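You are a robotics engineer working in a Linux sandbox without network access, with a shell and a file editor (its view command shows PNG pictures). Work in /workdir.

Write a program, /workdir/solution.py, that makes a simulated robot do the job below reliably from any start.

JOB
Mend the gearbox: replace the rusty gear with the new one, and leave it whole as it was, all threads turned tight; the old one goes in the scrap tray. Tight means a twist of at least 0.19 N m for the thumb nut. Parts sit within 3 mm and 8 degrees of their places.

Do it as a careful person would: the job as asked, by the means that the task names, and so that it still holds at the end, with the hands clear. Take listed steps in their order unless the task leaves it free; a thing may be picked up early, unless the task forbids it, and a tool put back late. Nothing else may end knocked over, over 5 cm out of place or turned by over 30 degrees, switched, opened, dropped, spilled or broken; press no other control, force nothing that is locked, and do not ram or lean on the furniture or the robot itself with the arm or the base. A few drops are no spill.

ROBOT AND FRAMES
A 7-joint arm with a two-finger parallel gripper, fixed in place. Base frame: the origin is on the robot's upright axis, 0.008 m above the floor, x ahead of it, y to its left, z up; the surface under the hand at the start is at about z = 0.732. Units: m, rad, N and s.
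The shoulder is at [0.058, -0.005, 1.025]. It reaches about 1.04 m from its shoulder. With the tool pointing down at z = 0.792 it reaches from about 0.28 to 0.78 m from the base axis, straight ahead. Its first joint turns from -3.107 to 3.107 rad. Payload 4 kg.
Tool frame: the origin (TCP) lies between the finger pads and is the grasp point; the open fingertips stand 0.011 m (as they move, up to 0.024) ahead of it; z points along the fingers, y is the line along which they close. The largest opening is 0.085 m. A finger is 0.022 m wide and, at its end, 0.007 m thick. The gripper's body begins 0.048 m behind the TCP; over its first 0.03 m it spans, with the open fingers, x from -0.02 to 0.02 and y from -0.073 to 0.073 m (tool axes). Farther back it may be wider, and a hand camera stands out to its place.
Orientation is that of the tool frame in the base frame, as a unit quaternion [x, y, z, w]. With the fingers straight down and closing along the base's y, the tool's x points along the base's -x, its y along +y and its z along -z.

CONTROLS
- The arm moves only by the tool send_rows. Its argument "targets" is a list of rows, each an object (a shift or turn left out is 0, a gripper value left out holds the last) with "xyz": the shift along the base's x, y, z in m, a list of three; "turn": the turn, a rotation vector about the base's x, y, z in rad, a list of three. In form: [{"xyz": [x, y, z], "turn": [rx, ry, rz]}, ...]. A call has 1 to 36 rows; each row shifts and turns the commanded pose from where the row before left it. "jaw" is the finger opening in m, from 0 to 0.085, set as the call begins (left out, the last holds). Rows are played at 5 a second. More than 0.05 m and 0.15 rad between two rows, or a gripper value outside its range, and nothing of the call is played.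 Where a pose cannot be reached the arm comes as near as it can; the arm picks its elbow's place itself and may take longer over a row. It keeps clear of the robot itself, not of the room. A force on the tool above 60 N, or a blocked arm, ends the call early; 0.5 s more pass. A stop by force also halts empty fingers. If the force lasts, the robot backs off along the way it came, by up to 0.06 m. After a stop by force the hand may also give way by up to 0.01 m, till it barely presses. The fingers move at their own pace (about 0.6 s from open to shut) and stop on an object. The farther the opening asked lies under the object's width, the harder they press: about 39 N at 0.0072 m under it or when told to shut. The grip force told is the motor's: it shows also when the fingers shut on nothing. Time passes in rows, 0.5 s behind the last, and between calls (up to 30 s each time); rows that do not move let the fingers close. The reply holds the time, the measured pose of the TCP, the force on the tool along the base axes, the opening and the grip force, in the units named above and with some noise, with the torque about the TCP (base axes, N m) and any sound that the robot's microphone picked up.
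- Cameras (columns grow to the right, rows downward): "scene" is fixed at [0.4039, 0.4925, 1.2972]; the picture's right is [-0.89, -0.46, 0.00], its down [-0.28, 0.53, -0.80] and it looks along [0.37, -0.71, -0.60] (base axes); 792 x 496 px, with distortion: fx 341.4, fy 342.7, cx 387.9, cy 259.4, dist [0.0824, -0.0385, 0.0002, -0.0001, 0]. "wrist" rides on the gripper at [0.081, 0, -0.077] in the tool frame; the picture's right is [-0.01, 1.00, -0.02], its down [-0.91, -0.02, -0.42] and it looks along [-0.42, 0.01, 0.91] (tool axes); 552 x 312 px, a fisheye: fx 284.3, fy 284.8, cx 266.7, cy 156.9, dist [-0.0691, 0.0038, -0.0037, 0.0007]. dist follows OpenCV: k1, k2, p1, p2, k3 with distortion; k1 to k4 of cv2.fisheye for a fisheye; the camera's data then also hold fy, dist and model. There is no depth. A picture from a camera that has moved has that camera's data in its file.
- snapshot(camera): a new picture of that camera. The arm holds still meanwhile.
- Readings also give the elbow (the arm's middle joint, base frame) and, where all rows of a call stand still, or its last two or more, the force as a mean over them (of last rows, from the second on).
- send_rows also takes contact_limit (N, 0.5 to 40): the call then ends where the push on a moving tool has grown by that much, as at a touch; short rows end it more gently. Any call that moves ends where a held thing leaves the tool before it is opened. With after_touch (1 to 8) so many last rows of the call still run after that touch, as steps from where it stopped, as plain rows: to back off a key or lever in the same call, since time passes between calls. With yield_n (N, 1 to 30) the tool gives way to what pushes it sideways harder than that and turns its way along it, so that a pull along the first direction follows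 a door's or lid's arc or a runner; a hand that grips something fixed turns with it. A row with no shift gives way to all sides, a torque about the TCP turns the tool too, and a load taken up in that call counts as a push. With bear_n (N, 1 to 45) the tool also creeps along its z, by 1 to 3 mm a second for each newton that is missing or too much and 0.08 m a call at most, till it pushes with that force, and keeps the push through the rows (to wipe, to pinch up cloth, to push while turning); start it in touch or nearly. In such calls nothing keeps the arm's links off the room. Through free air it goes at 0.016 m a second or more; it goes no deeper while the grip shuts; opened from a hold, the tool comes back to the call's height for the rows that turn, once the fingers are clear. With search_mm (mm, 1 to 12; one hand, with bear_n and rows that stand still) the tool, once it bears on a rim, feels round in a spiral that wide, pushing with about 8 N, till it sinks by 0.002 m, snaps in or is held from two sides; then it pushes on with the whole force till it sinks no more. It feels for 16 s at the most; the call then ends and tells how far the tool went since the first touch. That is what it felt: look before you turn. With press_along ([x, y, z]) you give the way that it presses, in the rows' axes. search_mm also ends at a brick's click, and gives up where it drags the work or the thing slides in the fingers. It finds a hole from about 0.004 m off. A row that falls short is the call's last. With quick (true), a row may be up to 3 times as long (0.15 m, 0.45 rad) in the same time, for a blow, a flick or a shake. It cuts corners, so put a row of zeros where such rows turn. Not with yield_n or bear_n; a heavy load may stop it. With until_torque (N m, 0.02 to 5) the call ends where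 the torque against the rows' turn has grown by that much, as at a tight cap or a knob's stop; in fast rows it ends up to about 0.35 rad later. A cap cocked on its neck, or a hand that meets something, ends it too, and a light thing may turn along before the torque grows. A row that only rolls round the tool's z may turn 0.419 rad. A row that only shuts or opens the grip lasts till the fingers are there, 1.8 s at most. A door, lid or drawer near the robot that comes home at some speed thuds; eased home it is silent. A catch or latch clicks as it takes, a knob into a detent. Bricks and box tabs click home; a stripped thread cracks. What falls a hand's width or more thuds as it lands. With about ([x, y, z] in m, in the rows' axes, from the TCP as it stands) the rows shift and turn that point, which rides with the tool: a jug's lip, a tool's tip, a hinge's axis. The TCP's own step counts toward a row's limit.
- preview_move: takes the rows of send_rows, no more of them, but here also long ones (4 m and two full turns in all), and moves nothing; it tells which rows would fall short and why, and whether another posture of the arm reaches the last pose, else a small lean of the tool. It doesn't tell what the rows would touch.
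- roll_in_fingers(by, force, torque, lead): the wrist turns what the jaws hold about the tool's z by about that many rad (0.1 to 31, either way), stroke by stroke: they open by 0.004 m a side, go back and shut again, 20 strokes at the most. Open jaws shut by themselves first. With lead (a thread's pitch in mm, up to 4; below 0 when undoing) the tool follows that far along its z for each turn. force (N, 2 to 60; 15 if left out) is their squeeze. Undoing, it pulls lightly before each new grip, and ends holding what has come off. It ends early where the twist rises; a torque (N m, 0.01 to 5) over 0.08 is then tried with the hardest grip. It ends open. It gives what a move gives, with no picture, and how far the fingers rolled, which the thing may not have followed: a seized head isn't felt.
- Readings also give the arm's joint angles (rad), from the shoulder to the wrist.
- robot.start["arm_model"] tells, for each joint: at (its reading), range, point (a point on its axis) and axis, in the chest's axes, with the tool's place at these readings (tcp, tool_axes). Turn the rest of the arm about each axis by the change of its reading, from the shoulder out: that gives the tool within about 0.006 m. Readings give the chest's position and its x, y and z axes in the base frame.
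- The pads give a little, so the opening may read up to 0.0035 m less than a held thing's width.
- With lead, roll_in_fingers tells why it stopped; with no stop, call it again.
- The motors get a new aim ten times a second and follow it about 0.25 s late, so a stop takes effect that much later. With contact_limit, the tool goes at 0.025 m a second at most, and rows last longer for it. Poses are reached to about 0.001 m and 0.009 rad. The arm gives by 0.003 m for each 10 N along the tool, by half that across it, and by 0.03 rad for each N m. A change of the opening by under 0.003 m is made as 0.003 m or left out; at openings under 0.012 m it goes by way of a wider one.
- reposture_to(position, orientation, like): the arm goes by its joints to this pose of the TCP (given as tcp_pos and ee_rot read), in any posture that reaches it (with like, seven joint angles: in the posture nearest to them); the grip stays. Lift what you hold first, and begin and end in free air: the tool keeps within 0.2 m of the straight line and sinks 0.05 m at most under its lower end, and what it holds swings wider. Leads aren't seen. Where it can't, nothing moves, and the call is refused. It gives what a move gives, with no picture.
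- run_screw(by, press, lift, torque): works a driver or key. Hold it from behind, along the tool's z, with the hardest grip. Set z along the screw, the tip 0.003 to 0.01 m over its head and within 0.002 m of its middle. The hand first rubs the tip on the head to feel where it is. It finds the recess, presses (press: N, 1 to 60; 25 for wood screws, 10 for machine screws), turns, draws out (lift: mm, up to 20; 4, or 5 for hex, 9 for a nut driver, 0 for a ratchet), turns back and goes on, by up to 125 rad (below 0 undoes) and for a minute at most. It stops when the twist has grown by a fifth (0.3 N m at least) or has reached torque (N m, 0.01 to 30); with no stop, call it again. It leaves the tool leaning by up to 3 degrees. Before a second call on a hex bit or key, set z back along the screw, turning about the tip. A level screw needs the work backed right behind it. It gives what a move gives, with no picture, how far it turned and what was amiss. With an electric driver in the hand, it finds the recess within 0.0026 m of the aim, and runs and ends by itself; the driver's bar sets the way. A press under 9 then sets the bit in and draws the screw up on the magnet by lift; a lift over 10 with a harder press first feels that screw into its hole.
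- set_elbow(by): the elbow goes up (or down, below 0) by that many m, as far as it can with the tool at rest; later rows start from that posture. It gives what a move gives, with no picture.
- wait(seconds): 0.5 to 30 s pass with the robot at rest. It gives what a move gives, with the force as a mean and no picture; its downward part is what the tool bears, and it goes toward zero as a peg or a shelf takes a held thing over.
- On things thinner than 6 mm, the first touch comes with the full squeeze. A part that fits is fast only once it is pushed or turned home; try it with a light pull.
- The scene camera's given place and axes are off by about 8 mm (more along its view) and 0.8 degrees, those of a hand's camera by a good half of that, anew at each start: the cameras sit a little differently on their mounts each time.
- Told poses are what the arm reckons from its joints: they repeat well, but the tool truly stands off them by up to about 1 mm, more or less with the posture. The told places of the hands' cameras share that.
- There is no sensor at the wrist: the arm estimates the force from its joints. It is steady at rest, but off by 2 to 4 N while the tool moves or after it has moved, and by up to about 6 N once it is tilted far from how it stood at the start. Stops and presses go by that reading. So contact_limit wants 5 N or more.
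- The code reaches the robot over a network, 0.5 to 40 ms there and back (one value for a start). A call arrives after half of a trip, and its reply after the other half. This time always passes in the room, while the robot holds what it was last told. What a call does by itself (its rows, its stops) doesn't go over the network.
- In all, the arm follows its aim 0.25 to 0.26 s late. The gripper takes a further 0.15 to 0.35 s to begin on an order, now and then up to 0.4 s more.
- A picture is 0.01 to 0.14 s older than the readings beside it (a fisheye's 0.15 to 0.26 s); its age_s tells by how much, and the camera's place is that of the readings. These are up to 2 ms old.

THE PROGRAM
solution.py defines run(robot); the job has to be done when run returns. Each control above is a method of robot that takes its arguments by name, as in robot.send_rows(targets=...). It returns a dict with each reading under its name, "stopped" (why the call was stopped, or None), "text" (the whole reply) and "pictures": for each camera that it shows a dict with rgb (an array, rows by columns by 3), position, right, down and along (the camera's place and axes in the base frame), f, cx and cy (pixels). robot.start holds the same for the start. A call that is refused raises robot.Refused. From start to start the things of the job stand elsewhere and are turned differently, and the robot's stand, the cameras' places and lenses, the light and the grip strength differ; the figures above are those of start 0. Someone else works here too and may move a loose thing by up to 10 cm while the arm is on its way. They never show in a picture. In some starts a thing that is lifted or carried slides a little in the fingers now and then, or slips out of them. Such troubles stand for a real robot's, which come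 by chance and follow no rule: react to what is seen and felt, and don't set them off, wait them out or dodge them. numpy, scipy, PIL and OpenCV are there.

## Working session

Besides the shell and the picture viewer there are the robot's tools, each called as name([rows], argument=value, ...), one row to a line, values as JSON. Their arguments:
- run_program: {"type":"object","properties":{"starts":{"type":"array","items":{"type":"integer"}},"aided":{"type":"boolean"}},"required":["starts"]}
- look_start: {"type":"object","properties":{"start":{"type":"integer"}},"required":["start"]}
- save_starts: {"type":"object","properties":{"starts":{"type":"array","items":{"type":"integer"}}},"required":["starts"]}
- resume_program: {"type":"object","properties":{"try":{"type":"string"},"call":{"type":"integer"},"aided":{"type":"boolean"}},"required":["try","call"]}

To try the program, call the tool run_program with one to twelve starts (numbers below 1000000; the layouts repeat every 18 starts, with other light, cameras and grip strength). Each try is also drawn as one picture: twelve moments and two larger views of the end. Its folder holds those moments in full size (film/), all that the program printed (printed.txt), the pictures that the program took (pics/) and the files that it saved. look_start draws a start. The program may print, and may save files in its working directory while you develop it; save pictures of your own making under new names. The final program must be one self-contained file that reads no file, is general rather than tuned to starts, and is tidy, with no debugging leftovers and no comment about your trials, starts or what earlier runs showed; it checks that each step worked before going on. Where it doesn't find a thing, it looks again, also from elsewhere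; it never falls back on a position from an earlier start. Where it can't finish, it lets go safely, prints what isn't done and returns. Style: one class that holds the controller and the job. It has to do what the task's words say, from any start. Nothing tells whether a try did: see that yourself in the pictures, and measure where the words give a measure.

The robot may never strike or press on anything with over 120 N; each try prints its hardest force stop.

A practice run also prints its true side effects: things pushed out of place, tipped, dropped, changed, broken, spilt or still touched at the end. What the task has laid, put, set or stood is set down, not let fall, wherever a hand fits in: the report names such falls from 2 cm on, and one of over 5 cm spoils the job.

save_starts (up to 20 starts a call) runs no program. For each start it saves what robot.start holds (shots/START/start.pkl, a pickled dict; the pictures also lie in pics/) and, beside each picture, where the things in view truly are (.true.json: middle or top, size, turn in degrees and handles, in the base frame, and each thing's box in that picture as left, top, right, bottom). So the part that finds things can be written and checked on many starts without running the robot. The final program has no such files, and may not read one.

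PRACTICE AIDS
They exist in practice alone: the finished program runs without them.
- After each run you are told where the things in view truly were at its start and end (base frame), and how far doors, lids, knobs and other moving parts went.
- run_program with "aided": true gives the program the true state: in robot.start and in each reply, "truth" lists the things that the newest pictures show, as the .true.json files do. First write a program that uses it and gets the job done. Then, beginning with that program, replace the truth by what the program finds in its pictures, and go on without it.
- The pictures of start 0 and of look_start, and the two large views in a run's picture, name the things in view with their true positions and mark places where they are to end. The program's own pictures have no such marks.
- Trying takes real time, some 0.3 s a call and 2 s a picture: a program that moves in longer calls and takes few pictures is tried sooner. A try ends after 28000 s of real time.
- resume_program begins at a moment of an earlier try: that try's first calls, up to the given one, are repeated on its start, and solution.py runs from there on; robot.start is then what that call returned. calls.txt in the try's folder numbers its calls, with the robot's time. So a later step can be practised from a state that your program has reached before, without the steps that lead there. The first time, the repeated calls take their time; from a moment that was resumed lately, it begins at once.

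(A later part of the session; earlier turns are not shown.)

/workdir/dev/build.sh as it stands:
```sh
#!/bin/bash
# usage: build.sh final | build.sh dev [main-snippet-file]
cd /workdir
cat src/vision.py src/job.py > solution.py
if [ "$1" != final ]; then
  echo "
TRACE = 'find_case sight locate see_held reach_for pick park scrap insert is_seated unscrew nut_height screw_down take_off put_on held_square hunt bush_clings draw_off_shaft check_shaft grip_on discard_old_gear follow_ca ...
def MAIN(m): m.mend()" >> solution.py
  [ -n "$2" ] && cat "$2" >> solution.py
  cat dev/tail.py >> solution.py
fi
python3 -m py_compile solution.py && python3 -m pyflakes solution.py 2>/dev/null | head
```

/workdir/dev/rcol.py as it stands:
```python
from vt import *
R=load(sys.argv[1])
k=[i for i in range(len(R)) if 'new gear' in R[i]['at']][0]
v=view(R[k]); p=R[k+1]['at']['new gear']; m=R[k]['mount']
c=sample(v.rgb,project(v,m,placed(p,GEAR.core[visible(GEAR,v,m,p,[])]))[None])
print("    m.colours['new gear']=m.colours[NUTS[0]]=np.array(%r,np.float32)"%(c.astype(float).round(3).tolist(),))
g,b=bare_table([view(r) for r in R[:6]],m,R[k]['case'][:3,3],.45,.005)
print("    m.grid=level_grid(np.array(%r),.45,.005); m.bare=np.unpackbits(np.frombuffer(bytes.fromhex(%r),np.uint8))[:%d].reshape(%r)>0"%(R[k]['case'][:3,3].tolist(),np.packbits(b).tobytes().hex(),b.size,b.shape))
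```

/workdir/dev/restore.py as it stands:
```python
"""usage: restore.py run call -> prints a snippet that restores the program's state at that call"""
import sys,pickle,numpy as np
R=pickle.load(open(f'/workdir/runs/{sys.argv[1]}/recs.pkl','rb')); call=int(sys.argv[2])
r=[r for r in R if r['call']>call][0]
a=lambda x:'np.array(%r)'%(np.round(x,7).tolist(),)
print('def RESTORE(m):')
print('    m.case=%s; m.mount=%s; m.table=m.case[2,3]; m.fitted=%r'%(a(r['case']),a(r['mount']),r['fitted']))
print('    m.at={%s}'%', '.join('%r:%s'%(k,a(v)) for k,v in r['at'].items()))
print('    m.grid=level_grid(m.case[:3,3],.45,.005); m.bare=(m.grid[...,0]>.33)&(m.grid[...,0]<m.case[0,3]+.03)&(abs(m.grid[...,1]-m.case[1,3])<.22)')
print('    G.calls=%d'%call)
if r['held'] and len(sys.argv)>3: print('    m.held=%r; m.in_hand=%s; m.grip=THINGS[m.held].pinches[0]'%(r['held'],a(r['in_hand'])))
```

```bash
cd /workdir; sed -n 298,332p src/vision.py; sed -n 1,430p src/job.py
```

```text
def doubled(direction):
    x, y = direction[..., 0], direction[..., 1]
    return np.stack([x * x - y * y, 2 * x * y], -1) / (x * x + y * y + 1e-30)[..., None]


def level_grid(centre, span, cell):
    steps = np.arange(-round(span / cell), round(span / cell) + 1) * cell
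    return np.dstack([*np.meshgrid(steps, steps), np.zeros((len(steps),) * 2)]) + centre


def sweep(part, views, mount, centre, span, cell, turns=None, count=1):
    """The likeliest poses of an upright part with its foot on a level square about the centre."""
    size = np.linalg.norm(part.points[:, :2], axis=1).max() + 0.015
    grid, window = level_grid(centre, span + size, cell), level_grid(np.zeros(3), size, cell)
    middle, masks = len(window) // 2, [clear_pixels(view, mount) for view in views]

    def from_above(height, measure):
        total, weights = 0, 1e-9
        for view, mask in zip(views, masks):
            pixels = project(view, mount, grid + height * UP)
            ray = view.eye[:3, 3] - grid
            weight = cv2.erode(sample(mask, pixels), np.ones((3, 3))) * (ray[..., 2] / (ray ** 2).sum(-1)) ** 4
            total = total + weight[..., None] * measure(sample(view.lab, pixels))
            weights = weights + weight[..., None]
        return (total / weights).astype(np.float32)

    heights = np.where(part.top & ~part.line, (part.points[:, 2] / 0.003).round(), -1)
    levels = [heights == h for h in np.unique(heights) if h >= 0]
    fields = [from_above(part.points[level, 2].mean(), lambda lab: grain(lab, 0.6)) for level in levels]
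    tint = from_above(part.face, lambda lab: part.tint(lab)[..., None])[..., 0] if part.tint else None
    best, best_yaw = np.full(grid.shape[:2], -1.0), np.zeros(grid.shape[:2])
    for yaw in part.turns if turns is None else turns:
        score, turn = 0, frame(yaw=yaw)


# ---------------------------------------------------------------------------------------------------- the arm

SHOULDER = np.array([0.06, 0.0, 1.025])
WRIST = 0.31            # from the TCP back to the wrist joint
FULL_STRETCH = 0.731    # from the shoulder to the wrist joint, at most
EASY_STRETCH = 0.712
LEAN_OVER = 0.42        # how far the hand can lean with its camera going down, as it sets a part down
HAND_TO_TOOL = np.diag([-1.0, 1.0, -1.0])


def stretch(hand):
    return np.linalg.norm(hand[..., :3, 3] + WRIST * hand[..., :3, 2] - SHOULDER, axis=-1)


def bearing(point):
    return math.atan2(point[1] - SHOULDER[1], point[0] - SHOULDER[0])


def roll_of(hand):
    """About where the arm's last joint stands for a pose of the hand."""
    return wrap(yaw_of(hand) - math.pi - bearing(hand[:3, 3]))


def hand_at(point, roll=0.0, lean=0.0):
    return frame(point, bearing(point) + math.pi + roll, lean)


def leaned_out(hand, pivot, limit=EASY_STRETCH):
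    """The pose, with the fingers pointing away from the robot as far as the arm's length asks for."""
    axis = np.array([math.sin(bearing(pivot)), -math.cos(bearing(pivot)), 0])
    for lean in np.arange(0, 0.8, 0.02):
        pose = turned(hand, pivot, lean * axis)
        if stretch(pose) <= limit:
            break
    return pose


def drawn_in(hand, limit=FULL_STRETCH):
    """The pose, shifted towards the robot as far as the arm's length asks for."""
    wrist = hand[:3, 3] + WRIST * hand[:3, 2] - SHOULDER
    spare = math.sqrt(max(limit ** 2 - wrist[2] ** 2, 0)) / math.hypot(*wrist[:2])
    return frame([*(wrist[:2] * min(spare - 1, 0)), 0]) @ hand


def way(start, goal, step=0.04, ease=True):
    """Poses from start to goal, one for each row, that keep the last joint off its ends."""
    yaw = roll_of(goal) + bearing(goal[:3, 3]) - roll_of(start) - bearing(start[:3, 3])
    leans = [Rotation.from_matrix((frame(yaw=-yaw_of(p)) @ p)[:3, :3]) for p in (start, goal)]
    lean, shift = (leans[1] * leans[0].inv()).as_rotvec(), goal[:3, 3] - start[:3, 3]
    rows = max(np.linalg.norm(shift) / step, (abs(yaw) + np.linalg.norm(lean)) / 0.14)
    if rows < 1e-4:
        return []
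    paces = np.ones(math.ceil(rows))
    if ease:
        paces = np.r_[0.3, 0.7, np.ones(max(0, math.ceil(rows - 2))), 0.7, 0.3]
    poses = []
    for share in np.cumsum(paces) / paces.sum():
        pose = frame(start[:3, 3] + share * shift, yaw_of(start) + share * yaw)
        pose[:3, :3] = pose[:3, :3] @ (Rotation.from_rotvec(share * lean) * leans[0]).as_matrix()
        poses.append(pose)
    return poses


def spin(start, angle):
    """Poses that only roll the hand, anticlockwise from above."""
    rows = math.ceil(abs(angle) / 0.39)
    return [start @ frame(yaw=angle * (k + 1) / rows) for k in range(rows)]


def swaying(poses, radius):
    """The poses, shifted along a level spiral that closes in on the last one."""
    return [frame(placed(frame(yaw=k * math.pi / 4), np.array([radius * (1 - k / len(poses)), 0, 0]))) @ pose
            for k, pose in enumerate(poses, 1)]


def underside(grip):
    """Points on the fingers, the gripper's body and the camera, in the hand's frame, as it closes for a pinch."""
    shut, wide, tip = grip.width / 2 / MM + 2, grip.opening / 2 / MM, -fingertip(grip.width) / MM
    pad, link = np.linspace(-11.5, 11.5, 5), (-19, 0, 19)
    rows = [(pad, shut, tip), (pad, wide + 3, tip + 1), (pad, wide + 8, tip + 1), (pad[::4], wide + 2, tip + 15),
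            (pad[::2], wide + 12, tip + 20), (pad[::4], wide + 2, tip + 32), (link, wide + 12, tip + 41),
            (link, wide + 32, tip + 45), (link, wide + 1, tip + 54), (link, 8, 48),
            ((-38, 38), 20, 65), ((-38, 38), 60, 65), ((-100, -70, 40), 20, 58), ((-50, 50), 30, 130)]
    return np.array([(x, side * y, z) for xs, y, z in rows for x in xs for side in (-1, 1)]) * MM


def slant_of(part, axis):
    """How far the hand has to lean back to bring upright a part whose axis is given in the hand's frame."""
    if part is RUSTY_GEAR:
        axis = axis * np.copysign(1, axis[..., 2:])
    return wrap(np.arctan2(-axis[..., 0], axis[..., 2]) - 1) + 1


def plan_grip(part, pose, ground, yaw, missed):
    """The best pinch and pose of the hand on a loose part: clear of the ground, in reach, upright, at the yaw, and
    unlike the poses that have missed it."""
    angles = np.array(list(itertools.product(np.radians(range(-180, 180, 6)), np.arange(-11, 13) * 0.06,
                                             np.arange(-2, 3) * 0.15)))
    turns = np.tile(np.eye(4), (len(angles), 1, 1))
    turns[:, :3, :3] = Rotation.from_euler('ZYX', angles + [yaw, 0, 0]).as_matrix()
    twist, lean, sideways = angles.T
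    roll, slant = wrap(yaw + twist - math.pi - bearing(pose[:3, 3])), slant_of(part, pose[:3, 2] @ turns[:, :3, :3])
    awkward = (0.05 * abs(twist) + 0.3 * (abs(twist) > 0.05) + np.maximum(lean, -1.5 * lean) + 2 * abs(sideways)
               + 20 * np.maximum(abs(roll) - 2.8, 0))
    to_right = 0.5 * abs(slant) + 2.5 * abs(slant - slant.clip(-LEAN_OVER, part.lean))
    options = []
    for grip in part.pinches if pose[2, 2] > -0.5 else part.pinches[-1:]:
        along = abs(turns[:, :3, 1] @ pose[:3, :3] @ (UP if grip.across is None else grip.across)).clip(0, 1)
        askew = np.arcsin(along) if grip.across is None else np.arccos(along)
        price = (awkward + 3 * askew + (0.2 if grip.across is UP else to_right) + (grip is not part.pinches[0]))
        for aside, back in itertools.product((0, -3, 3, -6, 6), (0, 1, 2, 3.5, 5, 7)) if askew.min() < 0.6 else ():
            hands = frame(placed(pose, grip.at)) @ turns[askew < 0.6] @ frame((aside * MM, 0, grip.back + back * MM))
            points = placed_each(hands, underside(grip))
            sunk = ground(points) + 0.5 * MM - points[..., 2]
            if grip.across is None and pose[2, 2] > 0.3:
                local = placed(np.linalg.inv(pose), points)
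                sunk = np.maximum(sunk, part.summit(local) - local[..., 2])
            bite = (fingertip(grip.width) - grip.back) / MM - back
            cost = (price[askew < 0.6] + 0.01 * abs(aside) + 0.03 * back + 0.1 * max(2 - bite, 0) ** 2
                    + 0.5 * sunk.max(1).clip(0) / MM + 0.3 * (stretch(hands) - EASY_STRETCH).clip(0) / MM)
            for miss in missed:
                cost += 2 * np.exp(-(((hands - miss) / [0.5, 0.5, 0.5, 0.03]) ** 2).sum((1, 2)))
            options.append((cost.min(), grip, hands[cost.argmin()]))
    return min(options, key=lambda option: option[0], default=(0, None, None))[1:]


# ---------------------------------------------------------------------------------------------------- the job

NUTS = ('first nut', 'second nut')
THINGS = {NUTS[0]: NUT, NUTS[1]: NUT, 'cover': COVER, 'rod': ROD, 'old gear': RUSTY_GEAR, 'new gear': GEAR,
          'bush': BUSH, 'washer': WASHER, 'tray': TRAY}
# Where the parts sit in the case, and how far above that they are clear of their pins.
SEATS = {name: frame(np.array(at) * MM) for name, at in {
    NUTS[0]: (*STUDS[0], 45.8), NUTS[1]: (*STUDS[1], 45.8), 'cover': (0, 0, 42.5), 'rod': (-14, 0, 27),
    'old gear': (-20, 0, 19), 'new gear': (-20, 0, 19), 'bush': (-20, 0, 19), 'washer': (-20, 0, 16)}.items()}
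ENTRY = {NUTS[0]: 0.019, NUTS[1]: 0.019, 'cover': 0.023, 'rod': 0.017, 'new gear': 0.026, 'bush': 0.025,
         'washer': 0.028}
ROUND = (*NUTS, 'bush', 'washer')
NOMINAL_TABLE = 0.735
CLEARANCE = 0.072       # above the table, over everything on the case
PITCH = 1 * MM
THREAD = 6.5 * MM       # how far a nut runs on its thread
STROKE = 4.6            # rad that one grip turns a nut
TIGHTEN = 0.35          # N m


class GearboxMender:
    def __init__(self, robot):
        self.robot = robot
        self.reading = robot.start
        self.aim = self.hand
        self.mount = np.eye(4)
        self.case = None
        self.table = NOMINAL_TABLE
        self.at = {}                # where each loose thing was last seen
        self.astray = set()         # loose parts that may lie any way up
        self.colours = {}           # samples of each part's colour
        self.missed = []            # poses in which the hand has reached for a part in vain
        self.fitted = set(SEATS) - {'new gear'}
        self.held, self.in_hand, self.grip = None, None, NUT.pinches[0]
        self.grid, self.bare = None, None

    # ------------------------------------------------------------------------------------------ moving

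    @property
    def hand(self):
        pose = frame(self.reading['tcp_pos'])
        pose[:3, :3] = Rotation.from_quat(self.reading['ee_rot']).as_matrix() @ HAND_TO_TOOL
        return pose

    @property
    def width(self):
        return self.reading['grip_width']

    def note(self, reading):
        """Keeps a reply, and notices when the held part is gone."""
        self.reading = reading
        if self.held and (self.width < 0.006 or 'left the tool' in (reading['stopped'] or '')):
            name, self.held = self.held, None
            self.at[name] = frame([*(self.hand @ self.in_hand)[:2, 3], self.table], yaw_of(self.hand @ self.in_hand))
            self.astray.add(name)
            self.aim = self.hand
            raise InterruptedError(f'the {name} slipped out of the fingers')

    def play(self, poses, **options):
        """Sends the hand through the poses. Returns why it stopped early, or None."""
        for first in range(0, len(poses), 36):
            rows = []
            for pose in poses[first:first + 36]:
                turn = Rotation.from_matrix(pose[:3, :3] @ self.aim[:3, :3].T).as_rotvec()
                rows.append({'xyz': (pose[:3, 3] - self.aim[:3, 3]).round(7).tolist(), 'turn': turn.round(7).tolist()})
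                self.aim = pose
            self.note(self.robot.send_rows(targets=rows, **options))
            stopped = self.reading['stopped'] or ('out of reach' if 'out of reach' in self.reading['text'] else None)
            if stopped and "row's line" in stopped:
                self.aim = raised(self.aim, self.hand[2, 3] - self.aim[2, 3])
            elif stopped and 'hold nothing' not in stopped or 'bear_n' in options:
                self.aim = self.hand
            if stopped:
                return stopped
        return None

    def move(self, *goals, step=0.04, **options):
        """Through free air, by way of the goals. Returns whether the hand arrived."""
        poses = [self.aim]
        for goal in goals:
            poses += way(poses[-1], goal, step)
        stopped = self.play(poses[1:] + poses[-1:], **options) or ''
        drift, miss = offset(self.aim, self.hand), offset(poses[-1], self.hand)
        far_off = np.linalg.norm(drift[:3]) > 1.5 * MM or np.linalg.norm(drift[3:]) > 0.02
        self.aim = self.aim @ nudge(drift * (1 if far_off else 0.2))
        if 'passed its limit' in stopped or 'blocked' in stopped:
            raise InterruptedError('the arm met something')
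        return np.linalg.norm(miss[:3]) < 0.01 and np.linalg.norm(miss[3:]) < 0.1

    def lift(self, height, step=0.004, pull=9):
        """Draws what the fingers hold straight up, and puts it back if it holds fast. Returns whether it came."""
        start = self.aim
        rows = way(start, drawn_in(raised(start, height)), step)
        if self.play(rows + rows[-1:], contact_limit=pull) or self.hand[2, 3] < self.aim[2, 3] - 3.5 * MM:
            self.play(way(self.aim, start, step, False) + [start])
            return False
        return True

    def roll_to(self, goal, **options):
        """Lets the fingers move, then shifts the hand to the goal's place and rolls it round to the goal."""
        angle = roll_of(goal) - roll_of(self.aim)
        there = goal @ frame(yaw=-angle)
        self.play([self.aim] + way(self.aim, there, ease=False) + spin(there, angle), **options)

    def hangs(self, hand):
        """How far the held part reaches below the TCP with the hand at a pose."""
        return hand[2, 3] - placed(hand @ self.in_hand, THINGS[self.held].hull)[:, 2].min()

    def travel(self, goal, **options):
        """Up, over everything on the table, and down to the goal; from a fresh posture if the arm is contorted."""
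        joints = self.reading['joint angles']
        for contorted in (abs(joints[2]) > 1.4 or joints[5] < 0 and tilt_of(goal) < 0.5, True):
            if contorted:
                self.unfold()
            safe = self.table + CLEARANCE + (max(self.hangs(self.aim), self.hangs(goal)) if self.held else 0.03)
            over = [drawn_in(raised(p, safe - p[2, 3])) for p in (self.aim, goal) if p[2, 3] < safe - MM]
            if self.move(*over, goal, step=0.03 if self.held else 0.045, **options) or contorted:
                return

    def lower(self, goal, beyond=0.0):
        """Straight down to the goal and a little beyond, ending at a touch. Returns the height left to go."""
        slow = raised(goal, min(0.008, max(0.0, self.aim[2, 3] - goal[2, 3])))
        self.play(way(self.aim, slow, 0.004, False) + way(slow, raised(goal, -beyond), 0.0015, False) or [goal],
                  contact_limit=6)
        return self.hand[2, 3] - goal[2, 3]

    def straighten_elbow(self):
        if abs(self.reading['joint angles'][2]) > 0.5:
            self.note(self.robot.set_elbow(by=0.2))
            self.aim = self.hand

    def unfold(self):
        """Into the posture from which the hand can roll freely both ways."""
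        pose = hand_at(SHOULDER + [0.5, 0, 0.035])
        if self.aim[2, 3] < pose[2, 3] - 0.05:
            self.move(drawn_in(raised(self.aim, 0.06)), drawn_in(raised(self.aim, pose[2, 3] - self.aim[2, 3]), 0.62))
        quaternion = Rotation.from_matrix(pose[:3, :3] @ HAND_TO_TOOL).as_quat()
        self.note(self.robot.reposture_to(position=pose[:3, 3].tolist(), orientation=quaternion.tolist(),
                                          like=[0, 0.7, 0, 1.6, 0, 0.8, 0]))
        self.aim = self.hand

    # ------------------------------------------------------------------------------------------ seeing

    def look(self):
        return make_view(self.robot.snapshot(camera='wrist')['pictures']['wrist'], self.hand, self.width)

    def look_at(self, point, height, roll=0.0):
        pose = raised(hand_at(point, roll), height)
        if stretch(pose) > EASY_STRETCH:
            pose = leaned_out(raised(hand_at(point), height), point)
        self.travel(drawn_in(pose), **({} if self.held else {'jaw': 0.085}))
        return self.look()

    def bodies(self, but=None):
        """The things that can hide others, with their poses."""
        poses = {**self.at, **{name: self.case @ SEATS[name] for name in self.fitted}}
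        if self.held:
            poses[self.held] = self.hand @ self.in_hand
        return [(THINGS[name], pose) for name, pose in poses.items() if name != but] + \
            ([] if but == 'case' else [(OPEN_CASE, self.case)])

    def fit_case(self, views, guess, known_to):
        shut = 'cover' in self.fitted
        others = [body for body in self.bodies('case') if not (shut and body[0] is COVER)]
        return fit(SHUT_CASE if shut else OPEN_CASE, views, self.mount, guess, known_to, others)

    def case_in(self, view):
        """The case's pose as this picture has it, which shares the arm's small errors at this posture."""
        found = self.fit_case([view], self.case, spread(1.5, 0.7, 0.03, 0.4))
        if found.quality < 0.3 or apart(found.pose, self.case) > 3 * MM:
            raise InterruptedError('the gearbox is not where it was')
        return found.pose if found.quality > 0.5 else self.case

    def follow_case(self):
        """Finds the case again, as it may have been shifted."""
        views = [self.look_at(self.case[:3, 3], 0.19, roll) for roll in (-1.0, 1.0)]
        part, turns = SHUT_CASE if 'cover' in self.fitted else OPEN_CASE, yaw_of(self.case) + np.arange(-0.8, 0.8, 0.05)
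        guesses = [self.case, *sweep(part, views, self.mount, self.case[:3, 3], 0.15, 0.0025, turns, count=2)]
        best = best_of(self.fit_case(views, guess, spread(4, 0.01, 0.01, 4)) for guess in guesses)
        if best.quality > 0.6:
            self.case = best.pose

    def survey(self, bearings, distance):
        self.unfold()
        views, leans = [], [0.05, 0.65]
        for angle in bearings:
            for lean in leans:
                point = SHOULDER + [distance * math.cos(angle), distance * math.sin(angle), 0.035]
                self.move(hand_at(point, lean=lean), step=0.045, jaw=0.085)
                views.append(self.look())
            leans.reverse()
        return views

    def find_case(self, views):
        """Finds the case, and on it the camera's mount and the table's height."""
        for guess in sweep(SHUT_CASE, views, self.mount, np.array([0.55, 0.1, NOMINAL_TABLE]), 0.5, 0.004, count=2):
            over = drawn_in(raised(guess, 0.19), EASY_STRETCH)[:3, 3]
            close = []
            for roll in (-0.7, -2.2, 0.8, 2.3):
                self.move(hand_at(over, roll), step=0.045)
                close.append(self.look())
            found = calibrate(close, guess)
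            if found.quality < 0.6:
                continue
            flat = placed(found.pose, np.array([46 * MM, -6 * MM, SHUT_CASE.face + fingertip(0)]))
            above = frame(flat, yaw_of(found.pose) + self.side(found.pose))
            self.move(drawn_in(raised(above, 0.06)), raised(above, 0.025), jaw=0.008)
            error = self.feel_down(above, 0.02)
            self.move(raised(above, error + 0.03))
            unmoved = fit(SHUT_CASE, [self.look()], found.mount, found.pose, spread(1.5, 1.5, 0.03, 0.4)).quality > 0.5
            if abs(error) > 0.018 or not unmoved:
                continue
            mount = np.linalg.inv(close[0].eye) @ raised(close[0].eye @ found.mount, error)
            found = fit(SHUT_CASE, close, mount, raised(found.pose, error), spread(5, 0.01, 0.01, 2),
                        mount_spread=MOUNT_SPREAD)
            self.case, self.mount, self.table = found.pose, found.mount, found.pose[2, 3]
            return True
        return False

    def feel_down(self, goal, beyond):
        """Slowly down till the hand touches something. Returns how far above the goal that was."""
        self.play(way(self.aim, raised(goal, -beyond), 0.002, False), contact_limit=6)
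        return self.hand[2, 3] - goal[2, 3]

    def find_everything(self):
        views = []
        for bearings, distance in (((-0.3, 0.2, 0.7), 0.5), ((1.0, 0.45, -0.05, -0.6), 0.42), ((-0.5, 0.0, 0.5), 0.5)):
            latest = self.survey(bearings, distance)
            views = latest if self.case is None else views + latest
            if self.case is None and not self.find_case(views):
                continue
            self.grid, self.bare = bare_table(views, self.mount, self.case[:3, 3], 0.45, 0.005)
            for name, foot, cell in (('tray', 0, 0.004), ('new gear', 0.007, 0.0025)):
                if name in self.at:
                    continue
                for guess in sweep(THINGS[name], views, self.mount, self.case[:3, 3] + foot * UP, 0.5, cell, count=3):
                    if stretch(hand_at(guess[:3, 3], lean=0.6)) < FULL_STRETCH and apart(guess, self.case) > 0.08:
                        self.at[name] = guess
                        if self.sight(name, self.look_at(guess[:3, 3], 0.15)):
                            break
                        del self.at[name]
            if 'tray' in self.at and 'new gear' in self.at:
                return
        raise RuntimeError('the gearbox, the new gear or the scrap tray is not to be seen')

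    def ground(self, name):
        return relief(self.bodies(name), np.array([*self.at[name][:2, 3], self.table]))

    def sight(self, name, view, enough=0.65):
        """Looks for a loose thing in a picture, first where it was last seen. Notes its pose if it is there."""
        part, last, others = THINGS[name], self.at[name], self.bodies(name)

        def near(guesses):
            fits = (resting(part, [view], self.mount, guess, others, self.table) for guess in guesses)
            return best_of(f for f in fits if has_room(part, f.pose, others, self.table - 2 * MM))

        best = near([last])
        if best.quality < 0.8:
            cell = 0.002 if part in (TRAY, COVER) else 0.001
            best = best_of([best, near(sweep(part, [view], self.mount, last[:3, 3], 0.13, cell, count=4))])
        found = best.quality > (enough if apart(best.pose, last) < 8 * MM else 0.65 if part is TRAY else 0.72)
        if found:
            self.at[name] = best.pose
            self.learn_colours(name, view, best.pose)
        return found

    def learn_colours(self, name, view, pose):
        if name not in self.colours:
            shown = visible(THINGS[name], view, self.mount, pose, self.bodies(name))
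            pixels = project(view, self.mount, placed(pose, THINGS[name].core[shown]))
            self.colours[name] = sample(view.rgb, pixels[None])

    def hunt(self, name, view):
        """Looks from all sides for a part that may lie any way up, and on anything. Returns the best fit."""
        part, last, others = THINGS[name], self.at[name], self.bodies(name)
        over = drawn_in(frame([*last[:2, 3], self.table + 0.16]), EASY_STRETCH)[:3, 3]
        views = [view]
        for roll in (-2.0, 2.0):
            self.travel(hand_at(over, roll))
            views.append(self.look())
        for view in views:
            view.like = likeness(view, self.colours.get(name, self.colours[NUTS[0]]))
            for twin in (placed(pose, body.hull) for body, pose in others if body is part):
                cv2.fillConvexPoly(view.like, cv2.convexHull(project(view, self.mount, twin).astype(np.int32)), 0)

        def judge(guess, tilt):
            found = fit(part, views, self.mount, guess, spread(2, 2, tilt, 5), others, least=0.3)
            colour = coloured(part, views, self.mount, found.pose[None])[0] / (0.4 if part is GEAR else 0.65)
            found.quality *= min(1, colour) * has_room(part, found.pose, others, self.table)
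            return found

        guesses = [last, self.case @ SEATS[name], *tumbled(part, views, self.mount, last, self.ground(name)),
                   *sweep(part, views, self.mount, np.array([*last[:2, 3], self.table]), 0.15, 0.0015, count=2)]
        best, middle = best_of(judge(guess, 3) for guess in guesses), part.pinches[0].at
        about = frame(placed(best.pose, middle), math.atan2(best.pose[1, 0], best.pose[0, 0]))
        level = best_of(judge(about @ nudge([0, 0, 0, flip, 0, 0]) @ frame(-middle), 0.05) for flip in (0, math.pi))
        if level.quality > best.quality - 0.04:
            best = level
        if part in (ROD, BUSH, WASHER) and best.pose[2, 2] < 0:
            best.pose = best.pose @ nudge([0, 0, part.hull[:, 2].max(), math.pi, 0, 0])
        return Record(pose=best.pose, quality=best.quality, views=views)
```

```bash
cd /workdir; sed -n 431,900p src/job.py
```

```text
    def locate(self, name, roll=0.0):
        """Looks for a loose thing from above, and further round if it has gone. Returns pictures of it."""
        last, best = self.at[name], Record(quality=0)
        for x, y in ((0, 0), (-0.14, 0), (-0.02, 0.17), (-0.02, -0.17), (-0.15, -0.25), (-0.15, 0.25)):
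            self.at[name] = frame((x, y, 0)) @ last
            view = self.look_at(self.at[name][:3, 3], 0.15, 0.0 if x or y or name in self.astray else roll)
            if name not in self.astray and self.sight(name, view):
                return [view]
            if name != 'tray':
                best = best_of([best, self.hunt(name, view)])
            if best.quality > 0.4 and apart(best.pose, best.views[-1].hand) > 0.05:
                self.at[name] = best.pose
                best = self.hunt(name, self.look_at(best.pose[:3, 3], 0.15))
            if best.quality > 0.65:
                break
        self.at[name] = best.pose if best.quality > 0.5 else last
        if best.quality <= 0.5:
            raise RuntimeError(f'the {name} is not to be seen')
        self.astray.discard(name)
        return best.views

    def see_held(self, view):
        """Measures how the held part lies between the fingers."""
        part, expected, others = THINGS[self.held], view.hand @ self.in_hand, self.bodies(self.held)
        best = fit(part, [view], self.mount, expected, spread(1.5, 0.3, 0.3, 3), others)
        middle = placed(expected, self.grip.at)
        slides = [frame(view.hand[:3, :3] @ [x, 0, z]) @ turned(expected, middle, lean * view.hand[:3, 1])
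                  for x in np.arange(-8, 9, 1.0) * MM for z in np.arange(-8, 4, 1.5) * MM
                  for lean in np.radians(np.arange(-40, 41, 4))]
        likeliest = slides[agreement(part, [view], self.mount, np.array(slides), 1.2).argmax()]
        guesses = [likeliest] + [turned(expected, middle, math.pi * view.hand[:3, 1])] * (part is NUT)
        slid = best_of(fit(part, [view], self.mount, guess, spread(2, 2, 3, 3), others) for guess in guesses)
        if slid.quality > best.quality + 0.12:
            best = slid
        if best.quality > 0.35:
            self.in_hand = np.linalg.inv(view.hand) @ best.pose
        return best.quality > 0.35

    # ------------------------------------------------------------------------------------------ handling

    @staticmethod
    def side(pose):
        """Which way round the hand goes on a part that has to be gripped across its y."""
        return 0.0 if abs(roll_of(frame(pose[:3, 3], yaw_of(pose)))) < 2.7 else math.pi

    def grip_on(self, name):
        """A pinch and the hand's pose for it: as the part's seat needs them if that can be done, else as it can."""
        part, pose = THINGS[name], self.case @ SEATS[name] if name in self.fitted else self.at[name]
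        yaw = yaw_of(hand_at(pose[:3, 3])) if name in ROUND else yaw_of(pose) + self.side(self.case)
        if name in self.fitted:
            return part.pinches[0], frame(placed(pose, part.pinches[0].tcp), yaw - (STROKE / 2 if name in NUTS else 0))
        return plan_grip(part, pose, self.ground(name), yaw, self.missed)

    def reach_for(self, name, views):
        """Brings the open fingers round a part. Returns its pose, or None if that failed."""
        part, (grip, hand) = THINGS[name], self.grip_on(name)
        if grip is None:
            return None
        self.grip = grip
        self.missed.append(hand)
        self.travel(drawn_in(raised(hand, 0.028)), jaw=grip.opening)
        self.straighten_elbow()
        view, others = self.look(), self.bodies(name)
        if name in self.fitted:
            pose, seat = self.case @ SEATS[name], self.case_in(view) @ SEATS[name]
            found = fit(part, [view], self.mount, seat, spread(0.3, 3 if part is NUT else 0.1, 0.05, 0.3), others)
            spun = best_of(fit(part, [view], self.mount, seat @ frame(yaw=turn), spread(0.3, 0.1, 0.05, 8), others)
                           for turn in part.turns if part is RUSTY_GEAR)
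            found = spun if spun.quality > found.quality + 0.12 else found
        else:
            pose = self.at[name]
            found = resting(part, views + [view], self.mount, pose, others, self.table)
            found = fit(part, [view], self.mount, found.pose, spread(1.5, 0.1, 0.1, 3), others)
        if found.quality > 0.4:
            self.learn_colours(name, view, found.pose)
        elif visible(part, view, self.mount, found.pose, others).sum() > 25:
            return None
        hand = found.pose @ np.linalg.inv(pose) @ hand
        self.move(drawn_in(raised(hand, 0.02)))
        if self.lower(hand, 6 * MM if part in (GEAR, WASHER) else 0.0) > 3.5 * MM:
            self.move(drawn_in(raised(hand, 0.028)))
            return None
        return found.pose

    def take(self, name, pose):
        """Notes that the shut fingers hold a part that lay at the pose; they have centred and aligned it."""
        if name == 'new gear' and pose[:3, 2] @ self.hand[:3, 2] > 0.8:     # the fingertips rest on its face
            tips = placed(np.linalg.inv(pose) @ self.hand, underside(self.grip))
            gap = (tips[:, 2] - GEAR.summit(tips)).min()
            pose = pose @ frame(gap * UP) if abs(gap) < 6 * MM else pose
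        in_hand = np.linalg.inv(self.hand) @ pose
        middle = placed(in_hand, self.grip.at)
        axis = in_hand[:3, :3] @ (UP if self.grip.across is None else self.grip.across)
        aligned = axis * ([1, 0, 1] if self.grip.across is None else [0, 1, 0])
        turn = np.cross(axis, aligned / np.linalg.norm(aligned))
        self.held, self.in_hand = name, frame((0, -middle[1], 0)) @ turned(in_hand, middle, turn)
        self.fitted.discard(name)
        self.at.pop(name, None)
        self.missed.clear()

    def pick(self, name):
        """Grips a part and lifts it clear. Returns whether it is held."""
        views, seat = [], self.case @ SEATS[name]
        if self.held == name:
            return True
        if name not in self.fitted:
            views = self.locate(name, 0.0 if name in (*ROUND, *self.astray) else roll_of(self.grip_on(name)[1]))
            if name in NUTS and apart(self.at[name], seat) < 2.5 * MM:
                self.fitted.add(name)
        pose = self.reach_for(name, views)
        if pose is not None:
            self.play([self.aim], jaw=0.0)
            if abs(self.width - self.grip.width) > 3.5 * MM:
                self.let_go()
            elif name in NUTS and name in self.fitted:
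                self.unscrew(name, pose[2, 3] - seat[2, 3])
            else:
                self.take(name, pose)
                if name == 'old gear' and apart(pose, seat) < 3 * MM and pose[2, 3] < seat[2, 3] + 0.01:
                    self.draw_off_shaft(raised(self.aim, seat[2, 3] - pose[2, 3]))
                elif not self.lift(0.028):
                    self.at[name] = pose
                    self.let_go()
        if not self.held and name not in self.fitted:
            self.astray.add(name)
        return self.held == name

    def bush_clings(self):
        """Whether the bush's brass shows in the held gear's bore, on the side where a sunken bush is hidden."""
        view = self.look()
        self.see_held(view)
        bore, hub = arc(0, np.arange(2.5, 8, 0.5), 17.9, -yaw_of(self.in_hand), 0.8), arc(15, (2, 4), 17.9, 0, 2.5)
        return brassy(view, self.mount, view.hand @ self.in_hand, bore, hub) > 0.08

    def bush_shows(self, view, pose):
        """Whether the far side of the bush's rim, seen aslant, stands out as brass against the case's floor."""
        away = pose[:3, 3] - view.eye[:3, 3]
        rim, floor = arc(0, [5.3], 20, 0, 0.5), [(5.3, y, 20) for y in (-10, -8, 8, 10)]
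        return brassy(view, self.mount, frame(pose[:3, 3], math.atan2(away[1], away[0])), rim, floor) > 0.5

    def draw_off_shaft(self, seated):
        """Lifts the rusty gear so that the washer and the bush stay behind; seated is the hand's pose on it at home.

        The washer clings to the gear for a while and carries the bush, so the gear is swayed till both sink back. The
        bush can also wedge in the end of the bore, from which rocking frees it while the shaft still guides it.
        """
        if not self.lift(seated[2, 3] + 0.011 - self.aim[2, 3]):
            raise RuntimeError('the rusty gear holds fast')
        lifted = self.aim
        for k, sway in enumerate(np.tile([0, 1, 0, 1.5], 9) * MM):
            if not self.bush_clings():
                break
            easing = min(k // 6, 3) * 0.5 * MM * np.array([math.cos(2.4 * k), math.sin(2.4 * k), 0])
            self.play(swaying([frame(easing) @ lifted] * 24, sway))
        else:
            raise RuntimeError('the bush sticks in the rusty gear')
        free, clear = raised(seated, 0.024), raised(seated, 0.05)
        aside = min((clear @ frame((0, y, 0.012)) for y in (-0.075, 0.075)), key=stretch)
        mouth = placed(free @ self.in_hand, 2 * MM * UP)
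        self.move(free, step=0.004)
        for swing in (0.07, 0.08, 0.1, 0.08, 0.1, 0.12):
            self.play([turned(free, mouth, swing * (1 - k / 18) * math.sin(k * math.pi / 3) * axis)
                       for axis in np.eye(3)[:2] for k in range(1, 19)])
            self.move(drawn_in(clear), step=0.008)
            self.move(drawn_in(raised(clear, 0.012)), drawn_in(aside), step=0.02)
            if self.is_seated('bush', self.look()):
                return
            self.move(drawn_in(raised(clear, 0.012)), drawn_in(clear), step=0.02)
            if self.lower(free) > 2 * MM:
                break
        self.move(drawn_in(clear), step=0.008)

    def let_go(self):
        self.held = None
        self.play([self.aim], jaw=max(self.grip.opening, min(self.width + 0.005, 0.085)))
        self.move(drawn_in(raised(self.aim, 0.03)), step=0.015)

    def free_spot(self, room, inward):
        """The bare place nearest the case that has so much room, in reach with the wrist so far inward of it."""
        free = self.bare.astype(np.uint8)
        cell = self.grid[0, 1, 0] - self.grid[0, 0, 0]
        for body, pose in self.bodies(self.held):
            cells = (placed(pose, body.points) - self.grid[0, 0])[:, :2] / cell
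            cv2.fillConvexPoly(free, cv2.convexHull(cells.round().astype(np.int32)), 0)
        lack = np.maximum(room - cv2.distanceTransform(free, cv2.DIST_L2, 5) * cell, 0)
        out = np.linalg.norm((self.grid - SHOULDER)[..., :2], axis=-1)
        nearest = 0.33 + 0.7 * max(inward, 0)
        farthest = np.clip(np.linalg.norm((self.case[:3, 3] - SHOULDER)[:2]), nearest + 0.08, 0.64 + min(inward, 0))
        unreached = abs(out - out.clip(nearest, farthest))
        cost = np.linalg.norm(self.grid - self.case[:3, 3], axis=-1) + 20 * lack + 5 * unreached
        return self.grid[np.unravel_index(cost.argmin(), cost.shape)]

    def righting_lean(self):
        """The lean of the hand that brings the held part as nearly upright as may be."""
        part = THINGS[self.held]
        return 0.0 if self.grip.across is UP else np.clip(slant_of(part, self.in_hand[:3, 2]), -LEAN_OVER, part.lean)

    def hand_for(self, spot, roll):
        """The hand's pose that sets the held part on a spot; one held by its faces is leant so that it lies down."""
        hand = hand_at(spot, roll, self.righting_lean()) @ nudge([0, 0, 0, 0.45 * round(self.in_hand[1, 2]), 0, 0])
        fingers = hand[2, 3] - placed(hand, underside(self.grip))[:, 2].min()
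        return frame([*(spot - (hand @ self.in_hand)[:3, 3])[:2], max(self.hangs(hand), fingers)]) @ hand

    def park(self):
        """Sets the held part down on the table, turned so that it can be gripped again."""
        name, part = self.held, THINGS[self.held]
        for _ in range(5):
            lean, roll = self.righting_lean(), roll_of(self.hand)
            if lean > 0.5:
                spot = self.free_spot(max(part.room, 0.09), WRIST * math.sin(lean) * math.cos(0.7))
                roll = math.copysign(0.7, bearing(spot) - bearing(self.case[:3, 3]))
            else:
                regrip = 0.0 if name in ROUND else wrap(roll + yaw_of(self.in_hand) + self.side(self.case))
                roll = np.clip(roll + np.clip(regrip, -2.4, 2.4) - regrip, -2.8, 2.8)
                spot = self.free_spot(part.room, WRIST * math.sin(lean) * math.cos(roll))
            self.travel(raised(self.hand_for(spot, roll), 0.022))
            self.see_held(self.look())
            goal = self.hand_for(spot, roll)
            self.move(raised(goal, 0.014))
            if self.lower(goal, 0.006) < 0.008 and self.reading['stopped']:
                self.at[name] = self.hand @ self.in_hand
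                if tilt_of(self.at[name]) > 0.35:
                    self.astray.add(name)
                else:
                    self.at[name] = frame(spot, yaw_of(self.at[name]))
                self.let_go()
                return
            self.bare &= np.linalg.norm(self.grid - spot, axis=-1) > 0.03
        raise RuntimeError(f'there is no free place for the {name}')

    def scrap(self):
        """Sets the held gear down in the tray."""
        roll = roll_of(self.hand)

        def in_tray():
            spot = self.at['tray'][:3, 3] + 4 * MM * UP
            inward = np.array([-math.cos(bearing(spot)), -math.sin(bearing(spot)), 0])
            hand = self.hand_for(spot, roll)
            shift = np.clip(stretch(hand) - EASY_STRETCH, 0, 0.01) * inward
            return leaned_out(frame(shift) @ hand, spot + shift + 0.027 * inward)

        for _ in range(4):
            self.travel(drawn_in(raised(in_tray(), 0.055)))
            view, last = self.look(), self.at['tray']
            self.see_held(view)
            if not self.sight('tray', view):
                self.locate('tray')
            if apart(last, self.at['tray']) < 0.01:
                self.move(raised(in_tray(), 0.035))
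                if self.lower(in_tray(), 0.005) < 0.01:
                    pose, floor = self.hand @ self.in_hand, self.at['tray'][2, 3] + TRAY.face
                    self.at['old gear'] = pose if tilt_of(pose) > 0.9 else frame([*pose[:2, 3], floor], yaw_of(pose))
                    self.let_go()
                    return
        raise RuntimeError('the old gear could not be set into the tray')

    def held_square(self):
        """Whether the held part lies in the fingers as the case needs it."""
        yaw = -yaw_of(self.in_hand) if self.held in ROUND else self.side(self.case)
        off = offset(np.linalg.inv(frame(THINGS[self.held].pinches[0].tcp, yaw)), self.in_hand)
        return np.linalg.norm(off[:3]) < 3 * MM and np.linalg.norm(off[3:5]) < 0.045 and abs(off[5]) < 0.15

    def over_seat(self, case):
        """The upright hand's pose that brings the held part to its seat."""
        seat, in_hand = case @ SEATS[self.held], frame(self.in_hand[:3, 3], yaw_of(self.in_hand))
        yaw = yaw_of(hand_at(seat[:3, 3]) @ in_hand) if self.held in ROUND else yaw_of(seat)
        return frame(seat[:3, 3], yaw) @ np.linalg.inv(in_hand)

    def insert(self):
        """Lowers the held part over its pins. Returns whether it went home; it is still held."""
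        name, entry = self.held, ENTRY[self.held]
        short = THREAD if name in NUTS else 0.0
        high = max(entry, CLEARANCE - SEATS[name][2, 3] - 0.004)
        self.travel(drawn_in(raised(self.over_seat(self.case), high)))
        self.straighten_elbow()
        for attempt in range(5):
            view = self.look()
            if not self.see_held(view) or not self.held_square():
                return False
            goal = self.over_seat(self.case_in(view))
            self.move(raised(goal, entry), step=0.008)
            if attempt == 0 and high > entry + 0.005:
                continue
            goal = raised(goal, short)
            gap = self.lower(goal, 0.002)
            if gap > 2 * MM and not (name == 'new gear' and gap < 0.012):
                self.play([self.aim] * 3, bear_n=8, search_mm=3)
                gap = self.lower(raised(self.aim, goal[2, 3] - self.aim[2, 3]), 0.002)
            if name == 'new gear' and 2 * MM < gap < 0.012:
                bore = (self.hand @ self.in_hand)[:3, 3]
                meshing = [turned(self.aim, bore, 0.08 * math.sin(k * math.pi / 8) * UP) for k in range(33)]
                self.play(swaying(meshing, MM), bear_n=4)
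                gap = self.lower(raised(self.aim, goal[2, 3] - self.aim[2, 3]), 0.002)
            if gap < 2 * MM:
                return True
            self.move(raised(self.aim, goal[2, 3] - short + entry - self.aim[2, 3]), step=0.005)
        return False

    def lose(self, name):
        """Notes that a part is not on its seat, but somewhere about."""
        self.fitted.discard(name)
        self.astray.add(name)
        self.at[name] = self.case @ SEATS[name]

    def is_seated(self, name, view):
        part, seat, others = THINGS[name], self.case_in(view) @ SEATS[name], self.bodies(name)
        found = best_of(fit(part, [view], self.mount, seat @ frame(yaw=turn), spread(0.7, 2, 1, 4), others)
                        for turn in ((0, -TOOTH, TOOTH) if part is GEAR else (0,)))
        off = offset(seat, found.pose)
        return (found.quality > (0.3 if part is BUSH else 0.45)
                and max(math.hypot(*off[:2]), off[2]) < 2.5 * MM and abs(off[5]) < math.radians(5)
                and (part is not BUSH or self.bush_shows(view, found.pose)))

    # ------------------------------------------------------------------------------------------ nuts

    def unscrew(self, name, height):
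        """Turns the gripped nut, which stands so far up its thread, off it stroke by stroke. Ends holding it."""
        foot = self.aim[:3, 3] - height * UP
        for _ in range(16):
            height = min(height + PITCH * STROKE / (2 * math.pi), THREAD + MM)
            self.roll_to(hand_at(foot + height * UP, STROKE / 2), jaw=0.0)
            if abs(self.width - self.grip.width) > 2.5 * MM:
                self.let_go()
                self.lose(name)
                return
            if height > THREAD:
                self.take(name, self.hand @ frame(-self.grip.tcp))
                if self.lift(0.016, step=0.002, pull=6):
                    return
                self.held = None
                self.fitted.add(name)
            self.roll_to(hand_at(foot + height * UP, -STROKE / 2), jaw=self.grip.opening)
        raise RuntimeError(f'the {name} does not come off')

    def nut_height(self, name, expected):
        """How far a nut on its stud is above its seat, and its pose."""
        view = self.look()
        seat = self.case_in(view) @ SEATS[name]
        found = fit(NUT, [view], self.mount, raised(seat, expected), spread(0.15, 3, 0.05, 1), self.bodies(name))
        return found.pose[2, 3] - seat[2, 3], found.pose

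    def screw_down(self, name):
        """Runs the held nut down its stud and tightens it. Returns whether it is tight on the cover."""
        self.roll_to(hand_at(self.aim[:3, 3] - 1.5 * MM * UP, -STROKE / 2))
        height = THREAD
        for _ in range(14):
            self.roll_to(hand_at(self.aim[:3, 3] + MM * UP, STROKE / 2), jaw=self.grip.opening)
            self.play([self.aim])
            height, pose = self.nut_height(name, height)
            start = hand_at(placed(pose, self.grip.tcp), STROKE / 2)
            self.move(start)
            if height < 1.5 * MM:
                break
            self.roll_to(hand_at(start[:3, 3] - 1.5 * MM * UP, -STROKE / 2), jaw=0.0)
        else:
            raise RuntimeError(f'the {name} does not run down its thread')
        self.move(hand_at(start[:3, 3]))
        for _ in range(3):
            self.note(self.robot.roll_in_fingers(by=16, lead=PITCH / MM, torque=TIGHTEN))
            self.aim = self.hand
            if self.reading['stopped']:
                break
        stop = self.reading['stopped'] or ''
        slipped_at = re.search(r'about ([\d.]+) N m', stop)
        tight = 'torque asked for' in stop or bool(slipped_at) and float(slipped_at[1]) > 0.25
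        self.let_go()
        return tight and self.nut_height(name, 0)[0] < 3 * MM

    # ------------------------------------------------------------------------------------------ the steps

    def persist(self, step):
        """Repeats a step until it says that it is done; a part that slips out is fetched again."""
        for attempt in range(14):
            try:
                if attempt and self.case is not None:
                    self.move(drawn_in(raised(self.aim, 0.03)), step=0.015)
                    self.follow_case()
                if step():
                    return
            except InterruptedError as trouble:
                print(trouble)
        raise RuntimeError('a step failed too often')

    def take_off(self, name):
        if not self.pick(name):
            return False
        self.park()
        return name not in self.astray and self.sight(name, self.look(), 0.5)

    def discard_old_gear(self):
        if self.pick('old gear'):
            self.scrap()
            if not self.sight('old gear', self.locate('tray')[0], 0.5):
                self.locate('old gear')
        if 'old gear' in self.fitted:
            return False
        return abs(offset(self.at['tray'], self.at['old gear'])[:3]).max() < 0.03

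    def check_shaft(self):
        """Sees that the washer and the bush have stayed on the shaft; what has not is put on again later."""
        missing, shaft = self.fitted & {'washer', 'bush'}, (self.case @ SEATS['bush'])[:3, 3]
        for roll in (1.5, -1.5, 2.5):
            if missing:
                self.travel(drawn_in(hand_at(shaft, roll) @ frame((-0.02, 0, 0.085))), jaw=0.085)
                view = self.look()
                missing = {name for name in missing if not self.is_seated(name, view)}
        for name in missing:
            self.lose(name)
        return 'washer' in self.fitted or 'bush' not in self.fitted or self.take_off('bush')

    def put_on(self, name):
        if name in self.fitted:
            return True
        if not self.pick(name):
            if name in self.fitted:
                self.lose(name)
            return False
        if not (self.held_square() and self.insert()):
            self.park()
            return False
        self.held, done = None, False
        self.fitted.add(name)
        try:
            if name in NUTS:
                done = self.screw_down(name)
            else:
                self.let_go()
                done = self.is_seated(name, self.look())
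        finally:
            if not done:
                self.lose(name)
        return done

    def steps(self):
        yield 'find the gearbox, the new gear and the tray', lambda: self.find_everything() or True
        for name in (*NUTS, 'cover', 'rod'):
            yield f'take the {name} off', lambda name=name: self.take_off(name)
        yield 'put the rusty gear in the scrap tray', self.discard_old_gear
        yield 'check the washer and the bush', self.check_shaft
        for name in ('washer', 'bush', 'new gear', 'rod', 'cover', *NUTS):
            yield f'have the {name} on', lambda name=name: self.put_on(name)

    def stand_clear(self):
        try:
            if self.held:
                self.park()
        except (InterruptedError, RuntimeError) as trouble:
            print(trouble)
        self.held = None
        self.play([self.aim], jaw=min(self.width + 0.006, 0.085))
        self.travel(drawn_in(frame([*self.aim[:2, 3], self.table + 0.22], yaw_of(self.aim)), 0.62))

    def mend(self):
        to_do = list(self.steps())
        try:
            while to_do:
                self.persist(to_do[0][1])
                to_do.pop(0)
            print('The gearbox is mended.')
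        except (RuntimeError, self.robot.Refused) as trouble:
            print(f'stopped: {trouble}. Not done:', '; '.join(words for words, _ in to_do))
        self.stand_clear()


def run(robot):
    GearboxMender(robot).mend()
```

```bash
cd /workdir; cat dev/m8.py; cat dev/m5.py; python3 dev/restore.py 036_start70 152 > dev/r.py; (cd dev; python3 rcol.py 036_start70) >> dev/r.py; cat dev/r.py dev/m8.py > dev/s.py; dev/build.sh dev dev/s.py; cut -c1-200 dev/r.py | head -40
```

```text
def MAIN(m):
    RESTORE(m); m.astray.add('new gear')
    m.move(raised(m.aim, 0.03))
    m.persist(lambda: m.put_on('new gear')); m.stand_clear(); print('done')
P_DROP, P_SHAFT = 0.25, 0.0
def MAIN(m):
    rng = np.random.default_rng(int(np.asarray(m.robot.start['pictures']['wrist']['rgb']).sum())); seen = set(); travel = m.travel; shed = m.draw_off_shaft
    def drop(key, poses):
        dbg('DROP', key); m.play(poses or [m.aim], jaw=m.width + 0.012); m.play([m.aim], jaw=0.0); m.play([m.aim])
    def trav(goal, **o):
        key = (m.held, G.stack[0] if G.stack else '')
        if m.held and key not in seen:
            seen.add(key)
            if rng.random() < P_DROP:
                safe = m.table + CLEARANCE + m.hangs(m.aim)
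                a, b = (drawn_in(raised(p, max(0, safe - p[2, 3]))) for p in (m.aim, goal))
                poses = way(m.aim, a, 0.03) + way(a, b, 0.03); k = int(rng.integers(3, len(poses)))
                m.play(poses[:k]); drop(key, poses[k:k + 3])
        travel(goal, **o)
    def sh(hand):
        if 'shed' not in seen:
            seen.add('shed')
            if rng.random() < P_SHAFT: m.move(raised(hand, 0.011), step=0.004); drop('shaft', [m.aim, m.aim, raised(m.aim, 0.008), raised(m.aim, 0.008)])
        shed(hand)
    m.travel, m.draw_off_shaft = trav, sh
    m.mend()
def RESTORE(m):
    m.case=np.array([[-0.1733011, 0.9848689, -9.5e-06, 0.6854299], [-0.9848689, -0.1733011, -8.04e-05, 0.1840039], [-8.09e-05, -4.6e-06, 1.0, 0.7354031], [0.0, 0.0, 0.0, 1.0]]); m.mount=np.array([[0.9
    m.at={'tray':np.array([[0.8361986, -0.5484267, 1.27e-05, 0.6678618], [0.5484267, 0.8361986, -8.77e-05, -0.0946173], [3.75e-05, 8.03e-05, 1.0, 0.7351931], [0.0, 0.0, 0.0, 1.0]]), 'first nut':np.arr
    m.grid=level_grid(m.case[:3,3],.45,.005); m.bare=(m.grid[...,0]>.33)&(m.grid[...,0]<m.case[0,3]+.03)&(abs(m.grid[...,1]-m.case[1,3])<.22)
    G.calls=152
    m.colours['new gear']=m.colours[NUTS[0]]=np.array([[[0.345, 0.358, 0.32], [0.322, 0.331, 0.292], [0.346, 0.361, 0.315], [0.236, 0.183, 0.12], [0.29, 0.226, 0.157], [0.357, 0.272, 0.194], [0.42, 0.
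    m.grid=level_grid(np.array([0.6854299160863727, 0.18400392038151467, 0.7354030712710898]),.45,.005); m.bare=np.unpackbits(np.frombuffer(bytes.fromhex('0001ffffffffffffffffff00000000000000000003ff8
```

resume_program(try="036_start70", call=152, aided=true)

```text
start 70: the program ran to its end; ended at 687 s after 88 calls; force stops 0; side effects: none; picture: runs/038_start70/film.png
truly, at the start (base frame, m): gear case middle [0.686, 0.184, 0.767], turned -100.0 degrees; gear middle [0.706, 0.469, 0.75], turned -147.0 degrees; drive pinion middle [0.695, 0.24, 0.776], turned -100.0 degrees; drive slider middle [0.674, 0.12, 0.763], turned -100.0 degrees; slider wiper middle [0.674, 0.118, 0.77], turned -100.0 degrees; gear case cover middle [0.686, 0.189, 0.788], turned -100.0 degrees; thumb nut middle [0.643, 0.232, 0.79], turned -100.0 degrees; thumb nut middle [0.728, 0.136, 0.79], turned -100.0 degrees; scrap tray top [0.668, -0.094, 0.74], turned -57.0 degrees; scrap tray middle [0.668, -0.094, 0.749], turned -57.0 degrees
truly, at the end (base frame, m): gear case middle [0.686, 0.184, 0.767], turned -100.0 degrees; gear bush middle [0.689, 0.204, 0.765], turned -101.0 degrees; gear middle [0.689, 0.204, 0.764], turned -100.0 degrees; drive pinion middle [0.695, 0.24, 0.776], turned -100.0 degrees; drive slider middle [0.675, 0.12, 0.763], turned -100.0 degrees; connecting rod middle [0.487, 0.228, 0.74], turned -87.0 degrees; slider wiper middle [0.674, 0.118, 0.77], turned -100.0 degrees; gear case cover middle [0.507, 0.089, 0.746], turned -105.0 degrees; thumb nut middle [0.561, 0.19, 0.744], turned 117.0 degrees; thumb nut middle [0.572, 0.259, 0.744], turned 126.0 degrees; rusty gear middle [0.667, -0.094, 0.749], turned -130.0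 degrees; scrap tray top [0.668, -0.094, 0.74], turned -57.0 degrees; gearbox leaflet middle [0.912, 0.261, 0.869], turned -82.0 degrees; scrap tray middle [0.668, -0.094, 0.749], turned -57.0 degrees; gear board middle [0.594, 0.453, 0.745], turned -68.0 degrees
done
sim 686.6 real 265 calls 240
```

```bash
cd /workdir; grep 'HUNT\|PLAN\|<pick\|<put_on\|<park\|<insert\|<is_seated' runs/038_*/log.txt | cut -c1-220; python3 dev/restore.py 036_start76 160 > dev/r.py; (cd dev; python3 rcol.py 036_start76) >> dev/r.py; cat dev/r.py dev/m8.py > dev/s.py; dev/build.sh dev dev/s.py
```

```text
[159 454]    HUNT new gear 0.88 [611.1, 309.8, 747.6] tilt 180 [([0.612, 0.311, 0.745], 180)]
[165 476]    HUNT new gear 0.77 [611.8, 312.5, 747.4] tilt 180 [([0.612, 0.311, 0.745], 180)]
[165 476]    PLAN new gear 66 roll 1.11 tilt 0.48 pinch [-0.0, -0.0, -18.0]
[171 496]    <pick True
[177 508]    <put_on False
[190 540]    HUNT new gear 0.71 [430.6, 402.1, 748.6] tilt 180 [([0.432, 0.403, 0.745], 180)]
[196 562]    HUNT new gear 0.7 [431.3, 400.4, 747.8] tilt 180 [([0.432, 0.403, 0.745], 180)]
[196 562]    PLAN new gear 66 roll -2.75 tilt 0.66 pinch [-0.0, -0.0, -18.0]
[203 589]    <pick True
[210 608]    <put_on False
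[223 643]    HUNT new gear 0.92 [424.0, 316.0, 739.3] tilt 0 [([0.424, 0.318, 0.745], 0)]
[223 643]    PLAN new gear 38 roll 1.14 tilt 0.0 pinch [-0.0, -0.0, -20.0]
[229 668]    <pick True
[235 680]    <insert True
[238 683]    <is_seated True
[238 683]    <put_on True
```

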